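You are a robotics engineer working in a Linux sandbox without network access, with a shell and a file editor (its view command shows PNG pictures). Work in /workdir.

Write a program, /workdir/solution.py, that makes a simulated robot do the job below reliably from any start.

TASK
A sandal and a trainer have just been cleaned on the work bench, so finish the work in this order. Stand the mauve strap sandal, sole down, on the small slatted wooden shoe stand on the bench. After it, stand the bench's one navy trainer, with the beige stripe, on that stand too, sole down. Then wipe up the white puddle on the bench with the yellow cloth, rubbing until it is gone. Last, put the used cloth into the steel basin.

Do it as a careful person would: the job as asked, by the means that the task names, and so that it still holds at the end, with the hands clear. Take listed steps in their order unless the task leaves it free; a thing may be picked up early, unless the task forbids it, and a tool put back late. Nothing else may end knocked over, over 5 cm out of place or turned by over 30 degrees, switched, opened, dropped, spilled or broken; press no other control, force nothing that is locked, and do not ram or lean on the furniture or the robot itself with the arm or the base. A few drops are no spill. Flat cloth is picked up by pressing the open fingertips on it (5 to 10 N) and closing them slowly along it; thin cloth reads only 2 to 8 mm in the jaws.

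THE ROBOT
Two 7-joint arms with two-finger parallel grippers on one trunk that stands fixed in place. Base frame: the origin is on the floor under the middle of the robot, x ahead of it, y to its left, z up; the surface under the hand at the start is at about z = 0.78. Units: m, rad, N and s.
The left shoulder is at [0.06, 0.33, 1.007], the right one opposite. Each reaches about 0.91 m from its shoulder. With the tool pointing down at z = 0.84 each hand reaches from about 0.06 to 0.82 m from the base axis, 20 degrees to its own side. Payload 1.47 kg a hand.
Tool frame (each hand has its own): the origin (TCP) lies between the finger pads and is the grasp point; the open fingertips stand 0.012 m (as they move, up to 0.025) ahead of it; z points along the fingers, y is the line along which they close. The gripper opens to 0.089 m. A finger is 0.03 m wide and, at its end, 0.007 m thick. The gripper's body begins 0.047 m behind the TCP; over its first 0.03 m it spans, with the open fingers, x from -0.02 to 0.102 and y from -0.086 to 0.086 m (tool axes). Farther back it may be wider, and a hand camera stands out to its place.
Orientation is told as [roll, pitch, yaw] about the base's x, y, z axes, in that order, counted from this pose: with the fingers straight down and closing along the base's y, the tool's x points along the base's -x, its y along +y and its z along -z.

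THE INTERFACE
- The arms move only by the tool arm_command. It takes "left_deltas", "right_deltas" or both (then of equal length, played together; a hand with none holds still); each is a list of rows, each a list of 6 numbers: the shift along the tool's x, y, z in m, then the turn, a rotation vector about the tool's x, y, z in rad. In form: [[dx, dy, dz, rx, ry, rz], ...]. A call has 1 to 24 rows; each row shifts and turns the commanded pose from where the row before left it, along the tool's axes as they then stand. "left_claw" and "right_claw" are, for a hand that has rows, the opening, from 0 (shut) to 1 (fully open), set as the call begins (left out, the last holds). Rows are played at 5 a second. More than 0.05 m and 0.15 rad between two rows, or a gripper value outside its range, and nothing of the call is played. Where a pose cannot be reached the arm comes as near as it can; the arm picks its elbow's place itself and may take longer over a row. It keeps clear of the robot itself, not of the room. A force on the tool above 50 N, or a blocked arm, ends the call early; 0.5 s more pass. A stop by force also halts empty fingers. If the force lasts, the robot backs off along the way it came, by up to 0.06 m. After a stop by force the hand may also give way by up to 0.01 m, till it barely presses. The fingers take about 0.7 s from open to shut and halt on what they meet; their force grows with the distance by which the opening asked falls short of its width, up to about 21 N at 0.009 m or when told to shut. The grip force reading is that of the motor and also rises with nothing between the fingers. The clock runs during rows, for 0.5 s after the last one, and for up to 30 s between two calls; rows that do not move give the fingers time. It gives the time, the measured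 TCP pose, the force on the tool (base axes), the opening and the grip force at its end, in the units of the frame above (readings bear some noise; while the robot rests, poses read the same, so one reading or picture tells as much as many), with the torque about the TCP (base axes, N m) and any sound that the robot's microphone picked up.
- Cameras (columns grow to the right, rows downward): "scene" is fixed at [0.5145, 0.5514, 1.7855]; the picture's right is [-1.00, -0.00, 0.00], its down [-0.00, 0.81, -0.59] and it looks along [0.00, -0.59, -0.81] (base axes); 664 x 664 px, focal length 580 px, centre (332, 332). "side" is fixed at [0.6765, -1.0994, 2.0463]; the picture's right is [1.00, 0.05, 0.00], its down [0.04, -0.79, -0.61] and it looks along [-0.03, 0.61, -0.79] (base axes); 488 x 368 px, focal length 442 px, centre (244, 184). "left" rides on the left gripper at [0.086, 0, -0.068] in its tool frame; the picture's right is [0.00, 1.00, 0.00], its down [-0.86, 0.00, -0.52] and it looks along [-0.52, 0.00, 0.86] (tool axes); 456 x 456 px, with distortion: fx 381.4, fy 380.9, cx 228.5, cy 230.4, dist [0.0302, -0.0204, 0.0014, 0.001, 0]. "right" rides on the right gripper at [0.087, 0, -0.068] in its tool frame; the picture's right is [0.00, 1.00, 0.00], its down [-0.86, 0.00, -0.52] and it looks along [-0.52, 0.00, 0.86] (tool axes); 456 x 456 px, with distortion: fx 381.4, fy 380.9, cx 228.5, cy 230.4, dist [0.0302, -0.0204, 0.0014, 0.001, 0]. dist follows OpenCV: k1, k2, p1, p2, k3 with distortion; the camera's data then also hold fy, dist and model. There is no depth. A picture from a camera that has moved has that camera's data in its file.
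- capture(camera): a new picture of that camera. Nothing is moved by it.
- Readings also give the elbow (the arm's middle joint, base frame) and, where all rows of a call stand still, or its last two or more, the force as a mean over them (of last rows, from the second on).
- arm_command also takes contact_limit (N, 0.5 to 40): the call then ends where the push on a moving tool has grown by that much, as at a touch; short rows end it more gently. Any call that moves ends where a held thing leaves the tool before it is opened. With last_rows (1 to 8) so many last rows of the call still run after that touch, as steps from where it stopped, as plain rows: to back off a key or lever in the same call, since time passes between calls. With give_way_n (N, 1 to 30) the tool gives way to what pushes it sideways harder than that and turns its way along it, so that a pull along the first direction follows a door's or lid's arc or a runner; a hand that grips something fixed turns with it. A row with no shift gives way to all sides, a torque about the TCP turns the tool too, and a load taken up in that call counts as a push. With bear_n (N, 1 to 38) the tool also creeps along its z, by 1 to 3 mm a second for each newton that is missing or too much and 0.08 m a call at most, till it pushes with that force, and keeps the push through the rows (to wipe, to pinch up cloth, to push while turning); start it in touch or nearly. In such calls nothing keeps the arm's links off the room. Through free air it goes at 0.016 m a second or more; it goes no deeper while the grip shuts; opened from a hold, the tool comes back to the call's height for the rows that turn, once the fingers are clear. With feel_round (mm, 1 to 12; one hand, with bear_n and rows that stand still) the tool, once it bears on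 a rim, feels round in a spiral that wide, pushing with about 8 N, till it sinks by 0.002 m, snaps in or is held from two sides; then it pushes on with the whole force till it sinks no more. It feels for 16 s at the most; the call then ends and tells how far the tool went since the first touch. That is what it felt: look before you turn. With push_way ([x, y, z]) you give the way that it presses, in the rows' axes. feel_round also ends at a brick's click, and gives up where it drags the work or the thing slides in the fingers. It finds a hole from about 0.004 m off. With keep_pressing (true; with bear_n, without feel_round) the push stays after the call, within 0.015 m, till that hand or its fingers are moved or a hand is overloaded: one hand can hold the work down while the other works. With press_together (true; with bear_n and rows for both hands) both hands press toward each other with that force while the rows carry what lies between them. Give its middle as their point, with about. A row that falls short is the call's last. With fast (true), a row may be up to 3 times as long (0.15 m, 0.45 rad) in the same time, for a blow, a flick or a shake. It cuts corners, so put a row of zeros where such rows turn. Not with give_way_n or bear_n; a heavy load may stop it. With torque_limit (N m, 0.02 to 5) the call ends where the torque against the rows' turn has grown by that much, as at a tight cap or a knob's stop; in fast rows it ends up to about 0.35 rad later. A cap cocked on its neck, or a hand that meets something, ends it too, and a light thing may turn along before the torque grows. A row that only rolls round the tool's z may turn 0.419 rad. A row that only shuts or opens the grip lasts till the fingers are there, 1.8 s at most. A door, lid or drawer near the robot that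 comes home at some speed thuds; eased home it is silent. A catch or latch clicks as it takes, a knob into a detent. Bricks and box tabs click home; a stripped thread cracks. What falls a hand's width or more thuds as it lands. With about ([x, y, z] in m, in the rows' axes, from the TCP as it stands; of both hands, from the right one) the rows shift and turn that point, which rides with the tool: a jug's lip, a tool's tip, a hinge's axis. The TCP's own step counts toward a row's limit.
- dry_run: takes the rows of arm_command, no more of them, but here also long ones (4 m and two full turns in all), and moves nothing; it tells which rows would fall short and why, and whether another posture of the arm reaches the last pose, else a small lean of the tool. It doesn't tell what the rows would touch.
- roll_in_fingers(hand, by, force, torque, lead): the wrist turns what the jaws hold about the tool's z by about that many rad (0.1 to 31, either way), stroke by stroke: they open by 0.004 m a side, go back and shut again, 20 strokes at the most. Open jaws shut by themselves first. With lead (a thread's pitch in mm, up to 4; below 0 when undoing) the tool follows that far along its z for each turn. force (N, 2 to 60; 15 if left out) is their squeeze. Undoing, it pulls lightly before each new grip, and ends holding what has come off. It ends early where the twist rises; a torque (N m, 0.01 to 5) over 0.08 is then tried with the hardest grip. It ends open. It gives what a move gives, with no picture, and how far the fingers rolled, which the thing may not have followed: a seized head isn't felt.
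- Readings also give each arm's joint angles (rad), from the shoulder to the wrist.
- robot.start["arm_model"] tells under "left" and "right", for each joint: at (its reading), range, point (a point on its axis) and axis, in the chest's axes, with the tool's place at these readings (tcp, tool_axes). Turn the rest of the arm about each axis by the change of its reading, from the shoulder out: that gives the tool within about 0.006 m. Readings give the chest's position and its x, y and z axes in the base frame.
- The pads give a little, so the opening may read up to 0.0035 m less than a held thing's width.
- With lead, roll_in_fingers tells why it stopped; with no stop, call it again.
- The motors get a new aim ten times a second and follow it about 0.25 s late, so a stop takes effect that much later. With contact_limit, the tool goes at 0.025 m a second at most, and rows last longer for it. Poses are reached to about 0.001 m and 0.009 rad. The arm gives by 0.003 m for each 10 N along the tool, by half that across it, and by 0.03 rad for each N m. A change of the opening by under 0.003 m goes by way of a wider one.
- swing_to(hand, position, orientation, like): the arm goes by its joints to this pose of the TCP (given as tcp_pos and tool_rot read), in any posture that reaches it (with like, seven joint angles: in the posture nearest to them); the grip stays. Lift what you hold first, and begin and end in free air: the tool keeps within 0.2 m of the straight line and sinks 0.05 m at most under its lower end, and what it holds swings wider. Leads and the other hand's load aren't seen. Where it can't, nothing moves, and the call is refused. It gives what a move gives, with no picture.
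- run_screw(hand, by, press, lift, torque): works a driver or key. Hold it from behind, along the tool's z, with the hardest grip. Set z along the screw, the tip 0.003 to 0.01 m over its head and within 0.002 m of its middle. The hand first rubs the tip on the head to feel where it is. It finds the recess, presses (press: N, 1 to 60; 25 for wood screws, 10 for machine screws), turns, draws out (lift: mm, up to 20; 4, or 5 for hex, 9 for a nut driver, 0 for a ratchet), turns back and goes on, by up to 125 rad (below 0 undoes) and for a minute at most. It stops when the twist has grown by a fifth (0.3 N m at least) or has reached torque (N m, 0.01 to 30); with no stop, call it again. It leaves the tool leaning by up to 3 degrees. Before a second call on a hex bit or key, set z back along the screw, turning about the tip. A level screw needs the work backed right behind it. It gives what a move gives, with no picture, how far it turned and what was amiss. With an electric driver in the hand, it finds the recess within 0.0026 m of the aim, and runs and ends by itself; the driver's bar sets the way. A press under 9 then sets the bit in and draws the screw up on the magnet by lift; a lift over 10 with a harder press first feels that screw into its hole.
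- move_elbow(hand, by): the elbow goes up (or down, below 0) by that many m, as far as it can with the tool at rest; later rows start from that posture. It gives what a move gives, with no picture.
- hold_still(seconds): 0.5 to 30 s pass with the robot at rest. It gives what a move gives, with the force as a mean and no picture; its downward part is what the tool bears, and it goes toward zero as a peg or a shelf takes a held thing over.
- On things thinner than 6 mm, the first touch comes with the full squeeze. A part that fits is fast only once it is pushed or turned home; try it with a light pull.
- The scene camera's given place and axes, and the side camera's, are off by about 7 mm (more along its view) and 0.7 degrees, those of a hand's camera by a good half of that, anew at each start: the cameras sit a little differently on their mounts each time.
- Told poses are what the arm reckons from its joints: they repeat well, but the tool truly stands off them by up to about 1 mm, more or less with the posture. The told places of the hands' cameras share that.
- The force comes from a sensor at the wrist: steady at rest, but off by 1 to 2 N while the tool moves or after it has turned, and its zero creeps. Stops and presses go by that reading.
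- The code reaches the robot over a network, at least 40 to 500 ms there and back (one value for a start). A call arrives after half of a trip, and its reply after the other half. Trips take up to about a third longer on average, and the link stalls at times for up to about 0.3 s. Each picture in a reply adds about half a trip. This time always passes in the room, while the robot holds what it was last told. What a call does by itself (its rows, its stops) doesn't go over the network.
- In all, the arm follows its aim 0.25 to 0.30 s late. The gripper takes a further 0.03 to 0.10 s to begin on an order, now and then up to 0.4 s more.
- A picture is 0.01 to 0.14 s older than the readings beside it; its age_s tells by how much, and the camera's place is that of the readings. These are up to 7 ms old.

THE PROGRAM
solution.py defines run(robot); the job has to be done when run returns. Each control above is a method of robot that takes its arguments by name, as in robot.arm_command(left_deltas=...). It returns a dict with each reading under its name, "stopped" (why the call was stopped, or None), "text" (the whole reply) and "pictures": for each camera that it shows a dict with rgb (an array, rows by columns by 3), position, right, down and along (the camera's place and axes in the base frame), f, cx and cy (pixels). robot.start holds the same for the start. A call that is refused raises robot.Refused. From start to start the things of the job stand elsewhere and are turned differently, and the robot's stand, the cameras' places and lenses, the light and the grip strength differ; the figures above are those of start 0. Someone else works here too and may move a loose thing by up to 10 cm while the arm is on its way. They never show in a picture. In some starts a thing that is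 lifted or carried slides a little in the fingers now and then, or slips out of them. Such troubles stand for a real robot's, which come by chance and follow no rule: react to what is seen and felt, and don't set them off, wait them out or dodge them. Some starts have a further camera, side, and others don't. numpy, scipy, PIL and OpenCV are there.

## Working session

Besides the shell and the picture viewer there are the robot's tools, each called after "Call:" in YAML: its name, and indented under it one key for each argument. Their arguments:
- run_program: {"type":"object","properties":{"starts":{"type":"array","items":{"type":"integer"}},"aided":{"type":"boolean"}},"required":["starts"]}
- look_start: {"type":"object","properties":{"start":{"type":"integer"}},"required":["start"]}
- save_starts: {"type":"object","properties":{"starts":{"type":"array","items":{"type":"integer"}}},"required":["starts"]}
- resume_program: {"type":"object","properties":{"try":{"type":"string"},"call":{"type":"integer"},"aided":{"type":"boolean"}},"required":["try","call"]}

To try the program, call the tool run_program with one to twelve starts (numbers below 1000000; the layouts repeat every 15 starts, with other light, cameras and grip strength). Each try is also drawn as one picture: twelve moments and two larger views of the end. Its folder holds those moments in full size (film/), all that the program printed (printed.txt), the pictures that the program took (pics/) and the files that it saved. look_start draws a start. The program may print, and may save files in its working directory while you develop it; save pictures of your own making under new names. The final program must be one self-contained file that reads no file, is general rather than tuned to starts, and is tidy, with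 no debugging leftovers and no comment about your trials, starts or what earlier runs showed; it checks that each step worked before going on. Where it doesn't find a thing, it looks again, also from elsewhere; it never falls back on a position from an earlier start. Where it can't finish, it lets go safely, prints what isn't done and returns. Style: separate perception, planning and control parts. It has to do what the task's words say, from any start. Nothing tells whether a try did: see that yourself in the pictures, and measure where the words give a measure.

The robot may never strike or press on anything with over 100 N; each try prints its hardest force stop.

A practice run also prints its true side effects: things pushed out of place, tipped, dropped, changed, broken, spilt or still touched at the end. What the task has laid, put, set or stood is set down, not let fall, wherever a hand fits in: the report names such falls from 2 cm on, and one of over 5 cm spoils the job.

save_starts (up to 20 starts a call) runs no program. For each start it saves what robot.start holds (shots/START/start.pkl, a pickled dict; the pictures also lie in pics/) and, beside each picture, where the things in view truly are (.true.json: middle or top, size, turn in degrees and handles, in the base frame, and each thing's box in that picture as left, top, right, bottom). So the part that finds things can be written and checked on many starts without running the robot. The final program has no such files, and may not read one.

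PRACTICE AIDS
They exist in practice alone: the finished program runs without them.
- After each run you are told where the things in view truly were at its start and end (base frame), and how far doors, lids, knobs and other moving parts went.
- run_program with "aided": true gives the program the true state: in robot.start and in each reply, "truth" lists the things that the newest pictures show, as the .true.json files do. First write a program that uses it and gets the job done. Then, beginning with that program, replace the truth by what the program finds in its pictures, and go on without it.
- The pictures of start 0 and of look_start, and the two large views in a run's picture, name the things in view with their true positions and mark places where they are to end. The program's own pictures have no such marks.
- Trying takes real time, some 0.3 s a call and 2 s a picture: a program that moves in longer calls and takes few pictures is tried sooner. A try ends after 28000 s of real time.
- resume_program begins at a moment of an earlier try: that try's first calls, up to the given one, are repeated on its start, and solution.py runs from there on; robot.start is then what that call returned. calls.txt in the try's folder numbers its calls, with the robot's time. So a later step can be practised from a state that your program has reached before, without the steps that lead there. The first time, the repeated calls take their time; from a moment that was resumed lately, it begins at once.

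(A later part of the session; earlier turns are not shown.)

```bash
cd /workdir; cat src/20_perception.py
```

```text
# ======================================================================== perception

def soft(*tests):
    """+1 where all tests clearly hold, -1 where one clearly fails."""
    return np.clip(np.minimum.reduce(tests), -1, 1).astype(np.float32)


def colour_maps(rgb):
    """How much each pixel looks like each material. Colours are taken relative to the
    bench's wood, which cancels the camera's exposure and colour cast."""
    logs = np.log(cv2.GaussianBlur(rgb.astype(np.float32), (0, 0), 0.8) + 8)
    shades = np.dstack([logs[..., 0] - logs[..., 1], logs[..., 2] - logs[..., 1], logs.mean(axis=2)])
    hue, saturation, value = cv2.split(cv2.cvtColor(rgb, cv2.COLOR_RGB2HSV))
    wood = (hue > 7) & (hue < 19) & (saturation > 70) & (value > 50)
    wood_shade = np.median(shades[wood], axis=0) if wood.mean() > 0.02 else (0.33, -0.30, 4.65)
    redder, bluer, lighter = np.moveaxis(shades - wood_shade, 2, 0)
    cool = 1.56 * bluer - 1.72 * redder
    pink = 0.74 * bluer + 0.67 * redder
    maps = {"grey": soft((cool - 0.45) / 0.2, (1.8 - cool) / 0.2),
            "mauve": soft((pink - 0.12) / 0.05, (cool - 0.25) / 0.15, (1.15 - cool) / 0.15),
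            "red": soft((pink - 0.09) / 0.04, (0.3 - cool) / 0.15, (bluer + 0.2) / 0.1),
            "navy": soft((cool - 1.14) / 0.08, (1.8 - cool) / 0.2, (0.3 - lighter) / 0.2, (pink + 0.04) / 0.04),
            "yellow": soft((-0.3 - bluer) / 0.15, (0.15 - redder) / 0.1),
            "white": soft((cool - 0.55) / 0.2, (0.1 - pink) / 0.05, (lighter - 0.1) / 0.15),
            "wood": soft((0.4 - abs(cool)) / 0.15, (0.09 - abs(pink)) / 0.04)}
    not_wood = np.maximum(maps["grey"], maps["mauve"])
    maps["strap"] = 0.4 * not_wood + 0.6 * maps["mauve"]
    maps["footbed"] = 0.6 * not_wood + 0.4 * np.minimum(maps["grey"], -maps["mauve"])
    maps["upper"] = np.minimum(soft((cool - 0.6) / 0.2, (1.8 - cool) / 0.2, (0.4 - lighter) / 0.2),
                               0.75 + 0.25 * maps["navy"])
    maps["slats"] = np.maximum(maps["red"], 0) - 0.7 * np.maximum(maps["wood"], 0)
    maps["steel"] = maps["grey"]
    maps["pallor"] = cool.astype(np.float32)
    return maps


@dataclass(frozen=True)
class Camera:
    pose: Pose
    focal: np.ndarray
    centre: np.ndarray
    distortion: tuple

    @staticmethod
    def of(picture):
        axes = np.column_stack([picture["right"], picture["down"], picture["along"]])
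        return Camera(Pose(np.array(picture["position"], float), axes),
                      np.array([picture["f"], picture.get("fy", picture["f"])]),
                      np.array([picture["cx"], picture["cy"]]), tuple(picture.get("dist", np.zeros(5))))

    def shifted(self, shift):
        return replace(self, pose=self.pose.shifted(shift))

    def project(self, points):
        return self.pixels(self.pose.into(points))

    def pixels(self, local):
        depth = np.maximum(local[..., 2], 0.01)
        x, y = local[..., 0] / depth, local[..., 1] / depth
        k1, k2, p1, p2, k3 = self.distortion
        r2 = np.minimum(x * x + y * y, 1.0)
        gain = 1 + r2 * (k1 + r2 * (k2 + r2 * k3))
        bent = np.stack([x * gain + 2 * p1 * x * y + p2 * (r2 + 2 * x * x),
                         y * gain + 2 * p2 * x * y + p1 * (r2 + 2 * y * y)], axis=-1)
        return np.clip(bent * self.focal + self.centre, -4000, 4000)


def paint(canvas, pixels, value):
    hull = cv2.convexHull(np.round(pixels * 16).astype(np.int32))
    cv2.fillConvexPoly(canvas, hull, value, cv2.LINE_8, 4)


def clear_of(pieces, camera, shape):
    """A mask of the picture that is 1 where none of the convex pieces is in the way."""
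    hidden = np.zeros(shape, np.uint8)
    for piece in pieces:
        if camera.pose.into(piece)[:, 2].max() > 0.02:
            paint(hidden, camera.project(piece), 1)
    return 1 - cv2.dilate(hidden, np.ones((9, 9), np.uint8))


class View:
    """A picture as material maps, which are zero where the robot hides the scene."""

    def __init__(self, rgb, camera, robot_pieces):
        self.camera = camera
        self.clear = clear_of(robot_pieces, camera, rgb.shape[:2])
        self.maps = {name: values * self.clear for name, values in colour_maps(rgb).items()}
        self.maps["clear"] = self.clear.astype(np.float32)

    def sample(self, name, points):
        """A map's values at a 2-D grid of points in space."""
        pixels = self.camera.project(points).astype(np.float32)
        return cv2.remap(self.maps[name], pixels[..., 0], pixels[..., 1], cv2.INTER_LINEAR)

    def silhouette(self, thing, pose, margin=0):
        """The picture's window round a thing, and the mask of each look in it."""
        counts = np.cumsum([len(piece) for _, piece in thing.pieces])
        pixels = self.camera.project(pose.out(np.vstack([piece for _, piece in thing.pieces])))
        limit = self.clear.shape[::-1]
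        low = np.clip(pixels.min(axis=0) - 1 - margin, 0, limit).astype(int)
        high = np.clip(pixels.max(axis=0) + 2 + margin, 0, limit).astype(int)
        if np.any(high <= low):
            return None, {}
        looks = list(dict.fromkeys(look for look, _ in thing.pieces))
        labels = np.zeros((high - low)[::-1], np.uint8)
        for (look, _), corners in zip(thing.pieces, np.split(pixels - low, counts)):
            paint(labels, corners, looks.index(look) + 1)
        window = np.s_[low[1]:high[1], low[0]:high[0]]
        return window, {look: labels == index + 1 for index, look in enumerate(looks)}

    def share_hidden(self, points, pieces):
        """The share of the points that these convex pieces would hide."""
        columns, rows = np.clip(self.camera.project(points), 0, np.array(self.clear.shape[::-1]) - 1).astype(int).T
        return 1 - clear_of(pieces, self.camera, self.clear.shape)[rows, columns].mean()

    def pixel_area(self, point):
        return (np.linalg.norm(point - self.camera.pose.p) / self.camera.focal[0]) ** 2

    def evidence(self, thing, pose):
        """The area (m^2) that looks as the thing would at this pose, less the area that does not."""
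        window, masks = self.silhouette(thing, pose)
        return sum(float(self.maps[look][window][mask].sum()) for look, mask in masks.items())


@dataclass(frozen=True)
class Sighting:
    """A fitted pose. `match` is how well the inside looks right (-1 to 1), `mark` the share with
    the thing's own colour, `apart` the share of its border that looks different, and `seen`
    the share of it that is in view."""
    pose: Pose
    match: float
    mark: float
    apart: float
    seen: float

    @property
    def quality(self):
        return self.match * np.sqrt(self.apart)


def judge(thing, pose, view):
    border = max(3, int(0.012 / np.sqrt(view.pixel_area(pose.p))))
    window, masks = view.silhouette(thing, pose, border + 1)
    if window is None:
        return Sighting(pose, -1.0, 0.0, 0.0, 0.0)
    clear = view.clear[window] > 0
    whole = np.any(list(masks.values()), axis=0)
    inside = whole & clear
    rim = (cv2.dilate(whole.astype(np.uint8), np.ones((2 * border + 1,) * 2, np.uint8)) > 0) & ~whole & clear
    if inside.sum() < 50 or not rim.any():
        return Sighting(pose, -1.0, 0.0, 0.0, 0.0)
    alike = np.max([view.maps[look][window] for look in masks], axis=0)
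    corners = view.camera.project(pose.out(np.vstack([piece for _, piece in thing.pieces])))
    framed = np.mean(np.all((corners >= 0) & (corners < view.clear.shape[::-1]), axis=1))
    return Sighting(pose, view.evidence(thing, pose) / inside.sum(),
                    float(np.mean(view.maps[thing.mark][window][inside] > 0)),
                    float(np.mean(alike[rim] < 0.3)), framed * inside.sum() / whole.sum())


def climb(score, pose, moves, scale, finest):
    """Pattern search: try each move both ways, and halve the moves when none helps."""
    best = score(pose)
    while scale >= finest:
        improved = False
        for move, sign in product(moves, (1, -1)):
            trial = Pose(pose.p + sign * scale * move[:3], turn(sign * scale * move[3:]) @ pose.R)
            value = score(trial)
            if value > best:
                pose, best, improved = trial, value, True
        if not improved:
            scale /= 2
    return pose


def fit(thing, pose, views, coarsest=0.016, finest=0.0005):
    """Slide and turn a thing on its support till its outline suits the pictures best."""
    moves = [np.r_[pose_axis, 0, 0, 0] for pose_axis in (level(pose.heading), level(pose.heading + np.pi / 2))]
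    if len(thing.headings) > 1:
        moves.append(np.r_[0, 0, 0, 2 * UP / thing.size[0]])
    weights = [view.pixel_area(pose.p) for view in views]

    def score(trial):
        return sum(weight * view.evidence(thing, trial) for weight, view in zip(weights, views))
    return climb(score, pose, moves, coarsest, finest)


def plan_grid(x_range, y_range, z, cell):
    xs, ys = np.meshgrid(np.arange(*x_range, cell), np.arange(*y_range, cell), indexing="ij")
    return np.dstack([xs, ys, np.full_like(xs, z)])


def colour_spots(thing, view, count=4):
    """Places in the work area where the thing's own colour stands out from what is round it."""
    cell = 0.005
    grid = plan_grid(*WORK_AREA, BENCH_Z + 0.7 * thing.size[2], cell)
    present = np.maximum(view.sample(thing.mark, grid), 0)
    spread = 0.22 * np.hypot(*thing.size[:2]) / cell
    bench = np.maximum(np.maximum(view.sample("wood", grid), view.sample("red", grid)), 0)
    standing_out = cv2.GaussianBlur(present, (0, 0), spread) - cv2.GaussianBlur(present, (0, 0), 2 * spread)
    standing_out *= cv2.GaussianBlur(bench, (0, 0), 2 * spread)
    spots = []
    for _ in range(count):
        index = np.unravel_index(np.argmax(standing_out), standing_out.shape)
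        if standing_out[index] < 0.003:
            break
        spots.append(grid[index])
        standing_out[np.linalg.norm(grid - grid[index], axis=2) < 0.5 * thing.size[0]] = 0
    return spots


def is_sound(thing, sighting):
    """Whether a sighting can be believed. Gloss round a thing may blur its border, if its inside is convincing."""
    least_apart = 0.3 if sighting.match > 0.8 and thing is not BASIN else 0.55
    return sighting.match > thing.least_match and sighting.mark > thing.least_mark \
        and sighting.apart > least_apart and sighting.seen > 0.4


def search(thing, view, support_at, last_pose=None):
    """The best sighting of a thing standing upright, or None. It is first sought where it last was."""
    sightings = [] if last_pose is None else [judge(thing, fit(thing, last_pose, [view]), view)]
    if sightings and is_sound(thing, sightings[0]) and sightings[0].match > thing.good_match:
        return sightings[0]
    for spot in colour_spots(thing, view):
        for z in support_at(spot):
            rough = [fit(thing, upright((*spot[:2], z), heading), [view], 0.032, 0.016) for heading in thing.headings]
            rough.sort(key=lambda pose: -view.evidence(thing, pose))
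            sightings += [judge(thing, fit(thing, pose, [view], 0.008, 0.001), view) for pose in rough[:3]]
    return max((s for s in sightings if is_sound(thing, s)), key=lambda s: s.quality * s.seen ** 0.25, default=None)


CELL = 0.002


def grown(mask, cells):
    return cv2.dilate(mask.astype(np.uint8), np.ones((2 * cells + 1,) * 2, np.uint8)) > 0


def shrunk(mask, cells):
    return ~grown(~mask, cells)


@dataclass(frozen=True)
class Patch:
    """A region of one colour: its points, how deep inside it each lies, and how much of its border is bare wood."""
    points: np.ndarray
    depths: np.ndarray
    on_wood: float

    @property
    def heart(self):
        return self.points[np.argmax(self.depths)]

    @property
    def area(self):
        return len(self.points) * CELL ** 2


def patches(view, name, z):
    """The regions that look like a material, as laid on the level z, the largest first."""
    grid = plan_grid(*WORK_AREA, z, CELL)
    mask = grown(shrunk(view.sample(name, grid) > 0, 1), 1)
    wood = np.maximum(view.sample("wood", grid), view.sample("red", grid)) > 0
    found = []
    for contour in cv2.findContours(mask.astype(np.uint8), cv2.RETR_EXTERNAL, cv2.CHAIN_APPROX_NONE)[0]:
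        if cv2.contourArea(contour) * CELL ** 2 > 5e-4:
            region = cv2.drawContours(np.zeros(mask.shape, np.uint8), [contour], -1, 1, -1)
            depths = CELL * cv2.GaussianBlur(cv2.distanceTransform(region, cv2.DIST_L2, 5), (0, 0), 3)
            inside = mask & (region > 0)
            found.append(Patch(grid[inside], depths[inside], float(wood[grown(region, 4) & ~grown(region, 1)].mean())))
    return sorted(found, key=lambda patch: -patch.area)


def find_cloth(view, z=BENCH_Z + 0.025):
    return next((patch for patch in patches(view, "yellow", z) if patch.area > 0.003), None)


def find_puddle(view, occupied):
    """The largest white patch that has bare bench round it and is not part of a known thing."""
    return next((patch for patch in patches(view, "white", BENCH_Z)
                 if 0.002 < patch.area < 0.03 and patch.on_wood > 0.6 and not occupied(patch.heart)), None)


class PuddleWatch:
    """Follows the wiping in the pictures of one fixed camera; even a thin film makes the wood paler."""

    def __init__(self, view, puddle, occupied):
        x, y, _ = puddle.points.mean(axis=0)
        self.grid = plan_grid((x - 0.12, x + 0.12), (y - 0.12, y + 0.12), BENCH_Z, CELL)
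        self.first, self.first_seen = self.last, self.last_seen = self.read(view)
        wood = (view.sample("wood", self.grid) > 0) & ~occupied(self.grid)
        self.wet = cKDTree(puddle.points).query(self.grid)[0] < 0.015
        self.bare = shrunk(wood, 2)
        self.bench = shrunk(wood | self.wet, 3)

    def read(self, view):
        seen = shrunk((view.sample("clear", self.grid) > 0.99) & (view.sample("yellow", self.grid) <= 0), 5)
        return cv2.GaussianBlur(view.sample("pallor", self.grid), (0, 0), 1.2), seen

    def traces(self, view):
        """Points that are hidden, are still wet, or have only come clean since the picture before."""
        now, seen = self.read(view)
        dry = self.bare & seen & self.first_seen
        if dry.sum() < 500:
            return self.grid[self.wet]
        now -= np.median((now - self.first)[dry])
        marks = self.wet & ~(seen & self.last_seen) \
            | seen & (dry & (now > self.first + 0.14) | self.wet & (now > 0.7)
                      | self.bench & self.last_seen & (self.last > now + 0.12))
        self.last, self.last_seen = now, seen
        return self.grid[shrunk(marks, 1)]


FINGER_OUTLINE = np.array([(0.015, 0.0515, -0.008), (0.015, 0.0515, 0.0115), (0.015, 0.0444, 0.0115),
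                           (-0.015, 0.0444, 0.0115), (-0.015, 0.0444, -0.015)])


def mounting_error(brightness, camera):
    """The shift (tool axes) of a hand camera from its told place that puts the open fingers' outline
    on the dark edges in `brightness`. `camera` is given in the tool frame."""
    points, normals = [], []
    for side in (-1, 1):
        outline = FINGER_OUTLINE * (1, side, 1)
        middle = camera.project(outline).mean(axis=0)
        for a, b in zip(outline, outline[1:]):
            ends = camera.project(np.array([a, b]))
            normal = np.array([ends[0, 1] - ends[1, 1], ends[1, 0] - ends[0, 0]])
            normal *= np.sign(normal @ (ends.mean(axis=0) - middle)) / np.linalg.norm(normal)
            points += list(np.linspace(a, b, 10)[2:-2])
            normals += [normal] * 6
    points, normals = np.array(points), np.array(normals)
    shift = np.zeros(3)
    for step, count, gap in ((0.0015, 11, 4.0), (0.0005, 4, 2.0), (0.0002, 3, 1.5)):
        shifts = shift + step * box(*[np.arange(-count, count + 1)] * 3)
        pixels = camera.project(points - shifts[:, None])
        outer, inner = (cv2.remap(brightness, (pixels + way * gap * normals).astype(np.float32), None,
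                                  cv2.INTER_LINEAR, borderMode=cv2.BORDER_REPLICATE) for way in (1, -1))
        shift = shifts[np.argmax(np.tanh(1.5 * (outer - inner)).sum(axis=1))]
    return shift


def robot_outline(rig, camera_name):
    """Convex pieces, in the base frame, of the robot's parts that this camera may have in view."""
    pieces = []
    for hand in HANDS:
        tool = rig.tool(hand)
        pieces += [tool.out(piece) for piece in finger_pieces(rig.width(hand))]
        if camera_name != hand:
            pieces += [tool.out(piece) for piece in GRIPPER_BODY]
        if camera_name not in HANDS:
            pieces += arm_pieces(hand, tool, rig.elbow(hand))
    return pieces


class Eyes:
    """Takes pictures, and corrects each camera's told place."""

    def __init__(self, robot, rig):
        self.robot, self.rig = robot, rig
        self.fixed = [name for name in ("scene", "side") if name in robot.start["pictures"]]
        self.bias = {name: np.zeros(3) for name in self.fixed}
        self.mount = {hand: np.zeros(3) for hand in HANDS}
        self.finger_pictures = {hand: [] for hand in HANDS}
        for hand in HANDS:
            if hand in robot.start["pictures"]:
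                self.calibrate_hand(hand, robot.start["pictures"][hand])

    def calibrate_hand(self, hand, picture):
        if self.rig.width(hand) > FULL_OPENING - 0.001 and len(self.finger_pictures[hand]) < 4:
            self.finger_pictures[hand].append(np.log(picture["rgb"][..., 0].astype(np.float32) + 8))
            camera = Camera.of(picture)
            camera = replace(camera, pose=self.rig.tool(hand).inverse() @ camera.pose)
            self.mount[hand] = mounting_error(np.mean(self.finger_pictures[hand], axis=0), camera)

    def look(self, name):
        picture = self.robot.capture(camera=name)["pictures"][name]
        if name in HANDS:
            self.calibrate_hand(name, picture)
            shift = self.rig.tool(name).R @ self.mount[name]
        else:
            shift = self.bias[name]
        return View(picture["rgb"], Camera.of(picture).shifted(shift), robot_outline(self.rig, name))
```

```bash
cd /workdir; cat src/30_planning.py
```

```text
# ======================================================================== planning

TRAVEL_Z = BENCH_Z + 0.23
CLUTTER_Z = BENCH_Z + 0.1
HOVER = 0.075
CLOTH_HANG = 0.2
LONGEST_REACH = 0.636
HAND_CAMERA = np.array([0.086, 0.0, -0.068])
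HAND_CAMERA_AXIS = np.array([-0.518, 0.0, 0.855])


@dataclass(frozen=True)
class Grip:
    """Where a shoe is held, in its frame, with the fingers closing across it.
    `leans` gives the allowed leans (degrees) of the tool toward its own x, for x along the toe and along
    the heel, and `flex` how much the lean may change on the way. `widths` bounds the opening in a
    sound hold. `sag` is how much lower than at rest the shoe's lowest point hangs when carried."""
    point: tuple
    leans: tuple
    flex: float
    widths: tuple
    sag: float

    def tool(self, backward, lean):
        return Pose(np.array(self.point), tool_axes(np.pi * backward, np.radians(lean)))


STRAP_PINCH = Grip((-0.022, 0.002, 0.068), ((-10, 0, 10, 20, 30, 40), (0, 10, 20, 30, 40, 48)), 20, (0.0015, 0.02), 0.045)
TRAINER_WAIST = Grip((-0.012, 0.0, 0.061), ((-10, 0, 10, 20, 26), (12, 20, 30)), 0, (0.07, 0.086), 0.015)


def posture(hand, tool):
    """With the elbow up: the wrist's distance from the shoulder, its bend, the tool's lean out
    of the arm's plane, its twist, and the elbow's place."""
    wrist = wrist_point(hand, tool) - SHOULDER[hand]
    span, azimuth = np.linalg.norm(wrist), bearing(wrist)
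    rise = np.arctan2(wrist[2], np.hypot(*wrist[:2]))
    slope = rise - np.arccos(np.clip((span ** 2 + FOREARM ** 2 - UPPER_ARM ** 2) / (2 * span * FOREARM), -1, 1))
    along = tool.R[:, 2]
    bend = slope - FOREARM_CRANK + np.pi / 2 - np.arctan2(along @ level(azimuth), -along[2])
    sideways = abs(np.arcsin(along @ level(azimuth + np.pi / 2)))
    twist = wrap(swing_and_heading(tool.R)[1] - azimuth)
    elbow = SHOULDER[hand] + wrist - FOREARM * (np.cos(slope) * level(azimuth) + np.sin(slope) * UP)
    return span, bend, sideways, twist, elbow


def strain(hand, tool):
    """0 for an easy pose, more toward the arm's limits, infinite beyond them."""
    span, bend, sideways, twist, _ = posture(hand, tool)
    from_axis = np.linalg.norm((wrist_point(hand, tool) - SHOULDER[hand])[:2])
    if span > LONGEST_REACH or from_axis < 0.12 or bend < -0.1 or abs(twist) > 2.6:
        return np.inf
    return (max(0, span - 0.59) / 0.046) ** 2 + max(0, abs(twist) - 1.8) + 2 * max(0, 0.5 + sideways - bend) \
        + 10 * max(0, 0.2 - from_axis)


def path(hand, start, end, step, start_twist=None):
    """Tool poses on the straight way from start to end, turning the way that the wrist allows."""
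    (swing0, heading0), (swing1, _) = swing_and_heading(start.R), swing_and_heading(end.R)
    azimuth0, azimuth1 = (bearing(wrist_point(hand, pose) - SHOULDER[hand]) for pose in (start, end))
    near = azimuth0 + (posture(hand, start)[3] if start_twist is None else start_twist)
    heading0 = near + wrap(heading0 - near)
    heading1 = azimuth0 + wrap(azimuth1 - azimuth0) + posture(hand, end)[3]
    rotation = abs(heading1 - heading0) + np.linalg.norm(swing1 - swing0)
    count = int(max(1, np.ceil(np.linalg.norm(end.p - start.p) / step), np.ceil(rotation / min(0.13, 3.3 * step))))
    return [Pose(start.p + t * (end.p - start.p),
                 turn(swing0 + t * (swing1 - swing0)) @ tool_axes(heading0 + t * (heading1 - heading0)))
            for t in np.arange(1, count + 1) / count]


def park_pose(hand):
    azimuth = np.radians(72 if hand == "left" else -72)
    return Pose(SHOULDER[hand] + 0.38 * level(azimuth) + 0.08 * UP, tool_axes(azimuth))


def view_pose(hand, target, distance, slant=0.0):
    """An easy pose from which the hand's camera sees the target, about `slant` off straight down."""
    azimuth = bearing(target - SHOULDER[hand])
    options = []
    for lean, back in product(np.radians(np.arange(0, 76, 6)), (0.0, 0.05, 0.1, 0.2, 0.3)):
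        axes = tool_axes(azimuth, lean)
        tool = Pose(target - axes @ (distance * HAND_CAMERA_AXIS + HAND_CAMERA) - back * level(azimuth), axes)
        tool = tool.at_height(max(tool.p[2], TRAVEL_Z))
        options.append((2 * strain(hand, tool) + abs(lean - 0.56 - slant) + 8 * back, tool))
    cost, tool = min(options, key=lambda option: option[0])
    return tool if np.isfinite(cost) else None


def footprint(thing, pose):
    """Points along the edge of the area that a thing covers."""
    length, width = thing.size[0] / 2, thing.size[1] / 2
    sides = box(np.linspace(-0.8 * length, 0.8 * length, 5), (-width, width), (0,))
    return pose.out(np.vstack([sides, box((-length, length), (0,), (0,))]))


def distance_to(thing, pose, points, flat=False):
    """Signed distance of each point from a thing's bounding shape, or from its plan if `flat`."""
    local = pose.into(points)
    if thing is BASIN:
        beyond = np.hypot(local[..., :1], local[..., 1:2]) - BASIN_RADIUS
    else:
        beyond = np.abs(local[..., :2]) - np.array(thing.size[:2]) / 2
    if not flat:
        beyond = np.concatenate([beyond, local[..., 2:] - thing.size[2]], axis=-1)
    return np.linalg.norm(np.maximum(beyond, 0), axis=-1) + np.minimum(beyond.max(axis=-1), 0)


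def gripper_points(width):
    return np.vstack(GRIPPER_BODY + finger_pieces(width))


def clearance(points, obstacles, flat=False):
    return min((distance_to(thing, pose, points, flat).min() for thing, pose in obstacles), default=1.0)


def crowding(gap, wanted):
    """0 while a gap is as wide as wanted, steeply more below that."""
    return (max(0, wanted - gap) / (0.5 * wanted)) ** 2


def stands_on(stand, shoe, margin=0.0):
    """Whether a shoe is at the stand's top with the length of its sole over the slats."""
    sole = shoe.out(box((-0.09, 0.09), (-0.025, 0.025), (0,)))
    return abs(shoe.p[2] - BENCH_Z - STAND.size[2]) < 0.01 and distance_to(STAND, stand, sole, True).max() < -margin


def stand_slots(stand):
    """Poses for a shoe across the stand, each with a cost for being near its edges."""
    for along, across, heading, skew in product(np.array([-15, -13, -10, -6, -2, 2, 6, 10, 13, 15]) / 100, (0, -0.015, 0.015, -0.028, 0.028),
                                                (np.pi / 2, -np.pi / 2), (0, -0.15, 0.15)):
        slot = stand @ upright((along, across, STAND.size[2]), heading + skew)
        if abs(along) + 0.13 * abs(skew) < 0.151 and across * stand.R[0, 1] <= 0:
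            yield slot, 25 * abs(across) + 1500 * across ** 2 + 3 * abs(skew) + 15 * max(0, abs(along) - 0.12)


@dataclass(frozen=True)
class Transfer:
    """`hold` and `release` are the tool in the shoe's frame as it is taken and as it is set down,
    `slot` is the shoe's place in the stand's frame."""
    hand: str
    grip: Grip
    hold: Pose
    release: Pose
    slot: Pose
    cost: float


def carry_path(shoe, plan, start, end, obstacles):
    """Tool poses from over `start` to over `end` that keep the shoe just clear of all that it passes."""
    way = [start] + path(plan.hand, start, end, 0.025)
    places = np.array([tool.p[:2] for tool in way])
    lowest = []
    for tool in way:
        hanging = upright(tool.p, swing_and_heading(tool.R)[1] - swing_and_heading(plan.hold.R)[1])
        edge = footprint(shoe, hanging @ upright(-plan.hold.p))
        tops = [pose.p[2] + thing.size[2] + 0.015 for thing, pose in obstacles
                if distance_to(thing, pose, edge, True).min() < 0.025]
        if np.linalg.norm((tool.p - end.p)[:2]) > 0.06:
            tops.append(CLUTTER_Z)
        lowest.append(max(tops, default=CLUTTER_Z) + plan.grip.sag + plan.hold.p[2])
    ramps = np.array(lowest) - 0.7 * np.linalg.norm(places[:, None] - places, axis=2)
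    return [tool.at_height(z) for tool, z in zip(way, ramps.max(axis=1))]


def transfer_options(shoe, grip, pose, stand, others, hands):
    """Ways to take a shoe from `pose` to a free place on the stand, costed by their two ends alone."""
    gripper = gripper_points(FULL_OPENING)
    shelved = [(thing, place) for thing, place in others if place.p[2] > BENCH_Z + 0.03]
    slots = []
    for slot, cost in stand_slots(stand):
        gap = clearance(footprint(shoe, slot), shelved, True)
        if gap > 0.025:
            slots.append((slot, cost + crowding(gap, 0.06) + 1.5 * np.linalg.norm(slot.p - pose.p)))
    for hand, backward in product(hands, (0, 1)):
        picks = {}
        for lean in grip.leans[backward]:
            pick = pose @ grip.tool(backward, lean)
            cost = strain(hand, pick) + strain(hand, pick.shifted((0.1 + grip.sag) * UP)) + 0.02 * abs(lean) \
                + crowding(clearance(pick.out(gripper), others + [(STAND, stand)]), 0.015)
            if np.isfinite(cost):
                picks[lean] = cost, posture(hand, pick)[3]
        for last_lean in grip.leans[backward]:
            firsts = [(cost + 0.04 * abs(lean - last_lean), twist, lean) for lean, (cost, twist) in picks.items()
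                      if abs(lean - last_lean) <= grip.flex]
            if not firsts:
                continue
            pick_cost, twist, lean = min(firsts)
            hold, release = grip.tool(backward, lean), grip.tool(backward, last_lean)
            for slot, slot_cost in slots:
                place = slot @ release
                cost = pick_cost + slot_cost + strain(hand, place.shifted((grip.sag + 0.015) * UP))
                if np.isfinite(cost):
                    cost += strain(hand, place) + crowding(clearance(place.out(gripper), others), 0.02) \
                        + 0.3 * abs(posture(hand, place)[3] - twist)
                    yield Transfer(hand, grip, hold, release, stand.inverse() @ slot, cost)


def plan_transfer(shoe, grip, pose, stand, others, hands=HANDS, hindrances=()):
    """The easiest way to take a shoe to the stand, or None. `hindrances` rate how a slot hampers later work."""
    options = [replace(option, cost=option.cost + sum(rate(option.slot) for rate in hindrances))
               for option in transfer_options(shoe, grip, pose, stand, others, hands)]
    best = None
    for option in sorted(options, key=lambda option: option.cost):
        if best is not None and option.cost > best.cost:
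            break
        way = carry_path(shoe, option, pose @ option.hold, stand @ option.slot @ option.release, others + [(STAND, stand)])
        cost = option.cost + 0.3 * max(strain(option.hand, tool) for tool in way[::2])
        if cost < (np.inf if best is None else best.cost):
            best = replace(option, cost=cost)
    return best


def room_for(shoe, grip, pose, stand):
    """A function that tells how hard it is to bring this shoe once another one stands in a given slot."""
    easiest = {}
    for option in transfer_options(shoe, grip, pose, stand, [], HANDS):
        along = round(option.slot.p[0], 3)
        easiest[along] = min(option.cost, easiest.get(along, np.inf))
    return lambda slot: min([20.0] + [cost + 3 * crowding(abs(along - slot.p[0]) - 0.1, 0.07) for along, cost in easiest.items()])


def room_to_wipe(shoe, puddle, stand):
    """A function that tells how much this shoe, in a given slot, crowds the hand that wipes."""
    wet = stand.into(puddle.points[::40])
    return lambda slot: 1.5 * crowding(distance_to(shoe, slot, wet, True).min(), 0.1)


def way_out(shoe, pose, stand):
    """A small level shift that frees a shoe which lies against the stand."""
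    edge = footprint(shoe, pose)
    if pose.p[2] > BENCH_Z + 0.03 or distance_to(STAND, stand, edge, True).min() > 0.015:
        return np.zeros(3)
    shifts = [0.015 * level(stand.heading + quarter * np.pi / 2) for quarter in range(4)]
    return max(shifts, key=lambda shift: distance_to(STAND, stand, edge + shift, True).min())


def plan_press(hand, points, width, obstacles, lift, facing=None):
    """The cost, and the tool axes, of pressing the fingertips on each of `points`. The tool leans
    between outward and the heading `facing`; without one, only so that both fingertips meet the surface."""
    points = np.array(points)
    extremes = points[np.unique([points[:, :2].argmin(axis=0), points[:, :2].argmax(axis=0)])]
    azimuth = bearing(points.mean(axis=0) - SHOULDER[hand])
    gripper = gripper_points(width) - (0, 0, fingertip_length(width))
    towards = [None] if facing is None else azimuth + wrap(facing - azimuth) * np.array([0.0, 0.5, 1.0])
    options = []
    for twist, lean, toward in product(np.radians(np.arange(-135, 136, 15)), np.radians((0, 8, 16, 24, 32)), towards):
        axes = tool_axes(azimuth + twist, lean, toward)
        tips = extremes - fingertip_length(width) * axes[:, 2]
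        cost = max(strain(hand, Pose(tip + z * UP, axes)) for tip in tips for z in (0, lift)) + 2.5 * lean + 0.1 * abs(twist)
        if np.isfinite(cost):
            cost += 2 * crowding(clearance(points[:, None] + gripper @ axes.T, obstacles), 0.03)
        options.append((cost, axes))
    return min(options, key=lambda option: option[0])


def along_strokes(corners):
    return np.vstack([np.linspace(a, b, 5) for a, b in zip(corners, corners[1:])])


def pinch_spot(cloth, stand, basin, obstacles):
    """The point under the cloth, on the bench, the stand or the basin's floor, where it is best pinched."""
    points = cloth.points
    room = np.min([distance_to(thing, pose, points, True) for thing, pose in obstacles], axis=0)
    on_stand = np.min([-distance_to(STAND, stand, points, True)]
                      + [distance_to(thing, pose, points, True) for thing, pose in obstacles if thing is not STAND], axis=0)
    in_basin = 0.07 - np.linalg.norm(basin.into(points)[:, :2], axis=1)
    rooms = np.array([room, on_stand, in_basin])
    support, index = np.unravel_index(np.argmax(cloth.depths - 3 * np.maximum(0, 0.05 - rooms)), rooms.shape)
    return np.array([*points[index, :2], BENCH_Z + (0.0, STAND.size[2], 0.003)[support]]), (None, STAND, BASIN)[support]


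def wiping_strokes(wet, margin, crosswise, stand, obstacles):
    """The corners of back-and-forth strokes over the wet points, kept a little off the obstacles."""
    frame = upright(wet.mean(axis=0), stand.heading + (np.pi / 2 if crosswise else 0))
    local = frame.into(wet)
    low, high = local.min(axis=0) - margin, local.max(axis=0) + margin
    corners = []
    for index, y in enumerate(np.linspace(low[1], high[1], int(np.ceil((high[1] - low[1]) / 0.025)) + 1)):
        lane = frame.out(box(np.linspace(low[0], high[0], 30), (y,), (0,)))
        lane = [point for point in lane if clearance(point, obstacles, True) > 0.045]
        corners += [lane[0], lane[-1]][::1 if index % 2 else -1] if lane else []
    return np.array(corners)


def plan_stand_by(hand, wet, view, stand):
    """A pose over the bench in which the arm and its hanging cloth leave a fixed camera's view of the wet place free."""
    centre = wet.mean(axis=0)
    around = centre + 1.6 * (wet[::7] - centre)
    options = []
    for along, back in product((-0.4, -0.3, -0.22, 0.22, 0.3, 0.4), (0.0, 0.04)):
        point = centre + along * stand.R[:, 0] - back * level(bearing(stand.p - centre)) + CLOTH_HANG * UP
        for lean in (0.0, 0.35):
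            tool = Pose(point, tool_axes(bearing(point - SHOULDER[hand]), lean))
            pieces = arm_pieces(hand, tool, posture(hand, tool)[4]) + [tool.out(piece) for piece in GRIPPER_BODY] \
                + [point + box((-0.05, 0.05), (-0.05, 0.05), (0.0, -CLOTH_HANG))]
            options.append((30 * view.share_hidden(around, pieces) + strain(hand, tool) + 2 * abs(along) + 5 * back + lean
                            + 2 * abs(point[1] - SHOULDER[hand][1]), tool))
    return min(options, key=lambda option: option[0])[1]


def plan_drop(hand, basin):
    """The pose over the basin, and the lowest pose in it, from which to let the cloth go."""
    azimuth = bearing(basin.p - SHOULDER[hand])
    gripper = gripper_points(0.6 * FULL_OPENING)
    options = []
    for lean, short in product(np.radians(np.arange(0, 56, 5)), (0.0, 0.01, 0.02, 0.035)):
        axes = tool_axes(azimuth, lean)
        tool = Pose(basin.p - short * level(azimuth) - 0.02 * axes[:, 2], axes)
        local = basin.into(tool.out(gripper))
        wall = np.interp(np.hypot(local[:, 0], local[:, 1]), (0.05, 0.095), (0.02, BASIN.size[2] + 0.012))
        low = tool.shifted((wall - local[:, 2]).max() * UP)
        high = tool.at_height(BENCH_Z + BASIN.size[2] + CLOTH_HANG - 0.01)
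        options.append((strain(hand, low) + strain(hand, high) + 2 * lean + 40 * short, high, low))
    return min(options, key=lambda option: option[0])


def detour(start, end, stand):
    """Points to pass on the way so that a hanging cloth goes round the stand, not over it."""
    corners = stand.out(box((-0.31, 0.31), (-0.22, 0.22), (0,)))
    routes = [[]] + [[np.array([*corner[:2], end[2]])] for corner in corners if corner[0] < stand.p[0]]

    def cost(route):
        stops = [start] + route + [end]
        points = np.vstack([np.linspace(a, b, 15) for a, b in zip(stops, stops[1:])])
        length = np.linalg.norm(np.diff(points, axis=0), axis=1)
        return length.sum() + 60 * length @ np.maximum(0, 0.07 - distance_to(STAND, stand, points[1:], True))
    return min(routes, key=cost)
```

```bash
cd /workdir; cat src/40_control.py src/50_job.py
```

```text
# ======================================================================== control

DONE, TOUCHED, LOST, FAILED = "done", "touched", "lost", "failed"
STILL = [0.0] * 6
MOST_ROWS = 24


def rows_through(start, poses):
    steps = [a.inverse() @ b for a, b in zip([start] + poses, poses)]
    return [[float(v) for v in np.r_[step.p, Rotation.from_matrix(step.R).as_rotvec()]] for step in steps]


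class Rig:
    """Moves the arms to poses in the base frame and keeps the latest readings."""

    def __init__(self, robot):
        self.robot = robot
        self.reading = robot.start
        self.aim = {hand: self.tool(hand) for hand in HANDS}
        self.twist_sign = {}
        for hand in HANDS:
            model = robot.start["arm_model"][hand]
            self.twist_sign[hand] = -np.sign(np.dot(model["axis"][-1], model["tool_axes"][2]))

    def tool(self, hand):
        axes = Rotation.from_euler("xyz", self.reading[hand + "_tool_rot"]).as_matrix() @ np.diag([-1.0, 1.0, -1.0])
        return Pose(np.array(self.reading[hand + "_tcp_pos"], float), axes)

    def width(self, hand):
        return self.reading[hand + "_gripper_width"]

    def elbow(self, hand):
        return np.array(self.reading[hand + "_elbow"], float)

    def twist(self, hand):
        return self.twist_sign[hand] * self.reading[hand + "_joint angles"][-1]

    def play(self, hand, rows, **options):
        self.reading = self.robot.arm_command(**{hand + "_deltas": rows}, **options)
        stopped = self.reading["stopped"] or ""
        if "left the tool" in stopped:
            return LOST
        if "as much as was asked" in stopped:
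            return TOUCHED
        return FAILED if stopped or "out of reach" in self.reading["text"] else DONE

    def follow(self, hand, poses, **options):
        """Pass through closely spaced poses and come to rest at the last."""
        rows = rows_through(self.aim[hand], poses) + [STILL]
        outcome = DONE
        while rows and outcome == DONE:
            outcome = self.play(hand, rows[:MOST_ROWS], **options)
            rows = rows[MOST_ROWS:]
        measured = self.tool(hand)
        on_aim = outcome == DONE and np.linalg.norm(measured.p - poses[-1].p) < 0.003 and "bear_n" not in options
        self.aim[hand] = poses[-1] if on_aim else measured
        return outcome

    def move(self, hand, *targets, step=0.04, **options):
        """Go by straight lines through the targets, `step` a row."""
        poses, twist = [], self.twist(hand)
        for start, target in zip((self.aim[hand],) + targets, targets):
            poses += path(hand, start, target, step, twist)
            twist = None
        return self.follow(hand, poses, **options)

    def grip(self, hand, opening, **options):
        outcome = self.play(hand, [STILL] * (6 if options else 1), **{hand + "_claw": opening}, **options)
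        if options or outcome != DONE:
            self.aim[hand] = self.tool(hand)
        return outcome

    def raise_elbow(self, hand):
        droop = (posture(hand, self.aim[hand])[4] - self.elbow(hand))[2]
        if droop > 0.015:
            self.reading = self.robot.move_elbow(hand=hand, by=float(droop))
            self.aim[hand] = self.tool(hand)

    def travel(self, hand, target):
        """Take the empty hand up, across at a safe height, and to the target."""
        here = self.aim[hand]
        stops = [here.at_height(TRAVEL_Z)] if here.p[2] < TRAVEL_Z - 0.01 else []
        outcome = self.move(hand, *stops, target.at_height(max(target.p[2], TRAVEL_Z)), step=0.045)
        self.raise_elbow(hand)
        if outcome == DONE and target.p[2] < TRAVEL_Z:
            outcome = self.move(hand, target, step=0.025)
        return outcome

    def park(self, hand):
        if np.linalg.norm(self.aim[hand].p - park_pose(hand).p) > 0.02:
            self.travel(hand, park_pose(hand))

    def press_along(self, hand, points, force, step):
        """Slide the tool through level points while it presses down on what is under it."""
        poses, here = [], self.aim[hand]
        for point in points:
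            poses += path(hand, here, Pose(point, here.R).at_height(here.p[2]), step)
            here = poses[-1]
        return self.follow(hand, poses, bear_n=force, push_way=[float(v) for v in -UP @ here.R])


# ======================================================================== the job

ATTEMPTS = 8
MOST_PASSES = 9
GRIPS = {SANDAL.name: STRAP_PINCH, TRAINER.name: TRAINER_WAIST}
THINGS = {thing.name: thing for thing in (STAND, SANDAL, TRAINER, BASIN)}


def note(*words):
    pass


class Job:
    def __init__(self, robot):
        self.rig = Rig(robot)
        self.eyes = Eyes(robot, self.rig)
        self.poses = {}
        self.puddle = None

    # ---- keeping track of the things

    @property
    def stand(self):
        return self.poses[STAND.name]

    def known(self, *left_out):
        return [(thing, self.poses[name]) for name, thing in THINGS.items()
                if name in self.poses and all(thing is not other for other in left_out)]

    def supports(self, thing):
        def support_at(spot):
            if thing.name not in GRIPS:
                return [BENCH_Z]
            outside = distance_to(STAND, self.stand, spot, True)
            return [BENCH_Z] * bool(outside > -0.06) + [BENCH_Z + STAND.size[2]] * bool(outside < 0.06)
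        return support_at

    def use(self, hand):
        self.rig.park(HANDS[hand == "left"])

    def nearer_hand(self, point):
        return min(HANDS, key=lambda hand: np.linalg.norm(point - SHOULDER[hand]))

    def look_down(self, hand, target, distance, slant=0.0):
        pose = view_pose(hand, target, distance, slant)
        if pose is not None:
            self.use(hand)
            self.rig.travel(hand, pose)
        return self.eyes.look(hand)

    def views_all_round(self):
        """Ever more views of the bench: fixed cameras, again with the arms aside, then the hands' cameras."""
        if any(np.linalg.norm(self.rig.aim[hand].p - park_pose(hand).p) > 0.02 for hand in HANDS):
            yield self.eyes.look("scene")
        for hand in HANDS:
            self.rig.park(hand)
        for name in self.eyes.fixed:
            yield self.eyes.look(name)
        for x, y in product((0.45, 0.75), (0.55, 0.2, -0.15, -0.5)):
            target = np.array([x, y, BENCH_Z])
            yield self.look_down(self.nearer_hand(target), target, 0.48)

    def find(self, name, detect):
        for view in self.views_all_round():
            found = detect(view)
            if found is not None:
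                return found
        raise GiveUp(f"the {name} is nowhere to be seen")

    def sight(self, thing, view):
        """See a thing in a view and remember its pose."""
        sighting = search(thing, view, self.supports(thing), self.poses.get(thing.name))
        if sighting is not None:
            self.poses[thing.name] = sighting.pose
        note("sight", thing, sighting)
        return sighting

    def locate(self, thing):
        return self.find(thing.name, lambda view: self.sight(thing, view)).pose

    def inspect(self, thing, hand):
        """Measure a thing closely with a hand's camera, from further angles if it does not show well."""
        for slant in (0.0, 0.4, -0.35):
            middle = self.poses[thing.name].p + 0.5 * thing.size[2] * UP
            sighting = self.sight(thing, self.look_down(hand, middle, 0.13 + 0.8 * thing.size[0] + 0.1 * abs(slant), slant))
            if sighting is not None and sighting.seen > 0.75 and sighting.match > thing.good_match:
                return sighting
        return None

    def survey(self):
        for hand in HANDS:
            self.rig.park(hand)
        self.locate(STAND)
        scene = self.eyes.look("scene")
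        rough = self.sight(STAND, scene)
        close = self.inspect(STAND, "left")
        if rough is not None and close is not None and np.linalg.norm(close.pose.p - rough.pose.p) < 0.06:
            self.eyes.bias["scene"] = close.pose.p - rough.pose.p
            scene.camera = scene.camera.shifted(self.eyes.bias["scene"])
        for thing in (SANDAL, TRAINER, BASIN):
            self.sight(thing, scene)
        self.puddle = find_puddle(scene, self.occupied)

    def recheck(self, thing):
        """Notice with the scene camera if a large thing has been moved; tells whether it has."""
        view, before = self.eyes.look("scene"), self.poses[thing.name]
        now = fit(thing, before, [view], 0.032, 0.001)
        moved = np.abs(footprint(thing, now) - footprint(thing, before)).max() > 0.035 \
            and is_sound(thing, judge(thing, now, view))
        note("recheck", thing, judge(thing, now, view), moved)
        if moved:
            self.poses[thing.name] = now
        return moved

    # ---- the shoes

    def plan_shoe(self, shoe, hands):
        hindrances = []
        if shoe is SANDAL and TRAINER.name in self.poses:
            hindrances.append(room_for(TRAINER, TRAINER_WAIST, self.poses[TRAINER.name], self.stand))
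        if self.puddle is not None:
            hindrances.append(room_to_wipe(shoe, self.puddle, self.stand))
        return plan_transfer(shoe, GRIPS[shoe.name], self.poses[shoe.name], self.stand, self.known(shoe, STAND),
                             hands, hindrances)

    def hover_over(self, shoe, plan):
        """Bring the hand just over the shoe; tells whether the shoe is still where it was measured."""
        expected = self.poses[shoe.name]
        self.use(plan.hand)
        if self.rig.travel(plan.hand, (expected @ plan.hold).shifted(HOVER * UP)) != DONE:
            return False
        view = self.eyes.look(plan.hand)
        sighting = judge(shoe, fit(shoe, expected, [view], 0.008), view)
        note("hover", shoe, sighting)
        offset = expected.inverse() @ sighting.pose
        if sighting.match < shoe.good_match or np.any(np.abs((*offset.p[:2], offset.heading)) > (0.022, 0.009, 0.1)):
            return False
        self.poses[shoe.name] = expected @ upright((0.0, 0.7 * offset.p[1], 0.0), 0.5 * offset.heading)
        return True

    def holds(self, hand, grip):
        return grip.widths[0] < self.rig.width(hand) < grip.widths[1]

    def pick_up(self, shoe, plan):
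        rig, hand, grip, pose = self.rig, plan.hand, GRIPS[shoe.name], self.poses[shoe.name]
        pick = pose @ plan.hold
        rig.move(hand, pick.shifted((HOVER - 0.02) * UP), step=0.02)
        if rig.move(hand, pick, step=0.01, contact_limit=5) != DONE:
            return False
        rig.grip(hand, 0.0)
        if not self.holds(hand, grip):
            return False
        freed = pick.shifted(way_out(shoe, pose, self.stand) + 0.008 * UP)
        return rig.move(hand, freed, freed.shifted(0.03 * UP), step=0.012) == DONE and self.holds(hand, grip)

    def carry_and_set_down(self, shoe, plan):
        rig, hand, grip = self.rig, plan.hand, plan.grip
        for _ in range(3):
            place = self.stand @ plan.slot @ plan.release
            way = carry_path(shoe, plan, rig.aim[hand], place, self.known(shoe))
            if rig.move(hand, *way, step=0.03) != DONE or not self.holds(hand, grip):
                return False
            if not self.recheck(STAND):
                break
        outcome = rig.move(hand, place.shifted(-0.004 * UP), step=0.01, contact_limit=5)
        self.poses[shoe.name] = self.stand @ plan.slot
        return outcome in (DONE, TOUCHED) and self.holds(hand, grip)

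    def let_go(self, hand, lower=False):
        """Open the hand and rise; with `lower`, first set down whatever it holds where it is."""
        rig = self.rig
        if lower and 0.0015 < rig.width(hand) < FULL_OPENING - 0.002:
            rig.move(hand, rig.aim[hand].at_height(BENCH_Z + 0.05), step=0.01, contact_limit=5)
        if rig.width(hand) < FULL_OPENING - 0.002:
            rig.grip(hand, 1.0)
        if rig.aim[hand].p[2] < TRAVEL_Z - 0.01:
            rig.move(hand, rig.aim[hand].at_height(TRAVEL_Z), step=0.025)

    def shelve(self, shoe):
        set_down, hand = False, None
        for _ in range(ATTEMPTS):
            if not set_down:
                self.locate(shoe)
                plan = self.plan_shoe(shoe, HANDS)
                hand = plan.hand if plan else self.nearer_hand(self.poses[shoe.name].p)
            sighting = self.inspect(shoe, hand)
            if sighting is not None:
                plan = self.plan_shoe(shoe, (hand,)) or self.plan_shoe(shoe, HANDS)
                if stands_on(self.stand, sighting.pose) and (set_down or plan is None):
                    return
                note("plan", plan)
            set_down = False
            if sighting is not None and plan is not None and self.hover_over(shoe, plan):
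                hand = plan.hand
                set_down = self.pick_up(shoe, plan) and self.carry_and_set_down(shoe, plan)
                note("set down", set_down)
                self.let_go(hand, lower=not set_down)
        raise GiveUp(f"the {shoe.name} could not be stood on the stand")

    # ---- the cloth

    def occupied(self, points):
        return np.min([distance_to(thing, pose, points, True) for thing, pose in self.known()], axis=0) < 0.02

    def holds_cloth(self, hand):
        return 0.0012 < self.rig.width(hand) < 0.02

    def plan_rub(self, hand, points):
        return plan_press(hand, points, 0.0, self.known(), CLOTH_HANG, bearing(self.stand.p - points.mean(axis=0)))

    def choose_wiping_hand(self, cloth, puddle):
        def cost(hand):
            return min(50, plan_press(hand, [cloth.heart], FULL_OPENING, self.known(), CLOTH_HANG)[0]) \
                + min(50, self.plan_rub(hand, puddle.points[::50])[0]) \
                + min(50, plan_drop(hand, self.poses[BASIN.name])[0])
        return min(HANDS, key=cost)

    def pinch_cloth(self, hand):
        rig = self.rig
        cloth = find_cloth(self.look_down(hand, self.find("cloth", find_cloth).heart, 0.32))
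        if cloth is None:
            return False
        spot, support = pinch_spot(cloth, self.stand, self.poses[BASIN.name], self.known())
        width = FULL_OPENING * (0.6 if support is BASIN else 1.0)
        cost, axes = plan_press(hand, [spot], width, self.known(support), CLOTH_HANG)
        note("cloth", spot, cloth.area, cost)
        pick = Pose(spot - fingertip_length(width) * axes[:, 2], axes)
        if not np.isfinite(cost) or rig.travel(hand, pick.shifted(0.11 * UP)) != DONE:
            return False
        if self.eyes.look(hand).sample("yellow", plan_grid(*(spot[:2, None] + (-0.01, 0.01)), spot[2] + 0.02, CELL)).mean() < 0:
            return False
        rig.grip(hand, width / FULL_OPENING)
        rig.move(hand, pick.shifted(-0.005 * UP), step=0.01, contact_limit=4)
        rig.grip(hand, 0.0, bear_n=5)
        lifted = rig.aim[hand].at_height(BENCH_Z + CLOTH_HANG + (0.0 if support is None else BASIN.size[2]))
        return self.holds_cloth(hand) and rig.move(hand, lifted, step=0.025) == DONE and self.holds_cloth(hand)

    def take_cloth(self, hand):
        for _ in range(ATTEMPTS):
            if self.holds_cloth(hand):
                return
            self.let_go(hand)
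            if self.pinch_cloth(hand):
                return
        raise GiveUp("the cloth could not be picked up")

    def carry_cloth(self, hand, *targets):
        here = self.rig.aim[hand]
        round_stand = [Pose(point, here.R) for point in detour(here.p, targets[0].p, self.stand)]
        return self.rig.move(hand, *round_stand, *targets, step=0.03) == DONE and self.holds_cloth(hand)

    def rub(self, hand, wet, margin, crosswise):
        """One pass of strokes over the wet place; tells whether it was made in full."""
        rig = self.rig
        strokes = wiping_strokes(wet, margin, crosswise, self.stand, self.known())
        cost, axes = self.plan_rub(hand, along_strokes(strokes))
        note("rub", cost, len(strokes))
        back = -fingertip_length(0.0) * axes[:, 2]
        first = Pose(wet.mean(axis=0) + back, axes)
        if not self.carry_cloth(hand, first.at_height(BENCH_Z + CLOTH_HANG), first.shifted(0.04 * UP)):
            return False
        rig.move(hand, first.shifted(-0.005 * UP), step=0.01, contact_limit=4)
        outcome = rig.press_along(hand, list(strokes + back) + [first.p], 7, 0.02)
        rig.move(hand, rig.aim[hand].at_height(BENCH_Z + CLOTH_HANG), step=0.03)
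        return outcome == DONE and self.holds_cloth(hand)

    def wipe(self):
        """Rub till a further pass finds nothing left to take up. Gives the hand that holds the cloth."""
        for hand in HANDS:
            self.rig.park(hand)
        puddle = self.find("puddle", lambda view: find_puddle(view, self.occupied))
        self.locate(BASIN)
        hand = self.choose_wiping_hand(self.find("cloth", find_cloth), puddle)
        scene = self.eyes.look("scene")
        watch = PuddleWatch(scene, puddle, self.occupied)
        self.inspect(BASIN, hand)
        wet = (find_puddle(self.look_down(hand, puddle.heart, 0.32), self.occupied) or puddle).points
        stand_by = plan_stand_by(hand, wet, scene, self.stand)
        note("puddle", hand, puddle.heart, puddle.area, stand_by.p)
        passes = 0
        for _ in range(MOST_PASSES):
            self.take_cloth(hand)
            if not (self.rub(hand, wet, min(-0.015 + 0.015 * passes, 0.01), passes % 2) and self.carry_cloth(hand, stand_by)):
                continue
            passes += 1
            traces = watch.traces(self.eyes.look("scene"))
            note("traces", len(traces))
            if len(traces) == 0:
                return hand
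            if passes > 2:
                wet = np.vstack([wet, traces])
        self.put_away(hand)
        raise GiveUp("traces of the puddle still show")

    def lay_in_basin(self, hand):
        rig = self.rig
        for _ in range(3):
            cost, high, low = plan_drop(hand, self.poses[BASIN.name])
            note("drop", cost, low.p)
            if not self.carry_cloth(hand, high):
                return False
            if not self.recheck(BASIN):
                break
        outcome = rig.move(hand, low, step=0.015, contact_limit=6)
        laid = outcome in (DONE, TOUCHED) and self.holds_cloth(hand)
        rig.grip(hand, 0.6)
        rig.move(hand, high, step=0.025)
        return laid

    def cloth_is_in_basin(self, hand):
        basin = self.poses[BASIN.name]
        view = self.look_down(hand, basin.p + 0.04 * UP, 0.33)
        cloth = find_cloth(view, BENCH_Z + BASIN.size[2])
        note("in basin", cloth and np.percentile(distance_to(BASIN, basin, cloth.points, True), [50, 95, 100]))
        return cloth is not None and np.mean(distance_to(BASIN, basin, cloth.points, True) < 0) > 0.95

    def put_away(self, hand):
        for _ in range(ATTEMPTS):
            self.take_cloth(hand)
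            laid = self.lay_in_basin(hand)
            self.let_go(hand)
            if laid and self.cloth_is_in_basin(hand):
                return
        raise GiveUp("the cloth is not in the basin")

    def withdraw(self):
        for hand in HANDS:
            self.let_go(hand, lower=True)
            self.rig.park(hand)


def run(robot):
    job = Job(robot)
    try:
        job.survey()
        job.shelve(SANDAL)
        job.shelve(TRAINER)
        job.put_away(job.wipe())
    except GiveUp as reason:
        print("Not done:", reason)
    job.withdraw()
```

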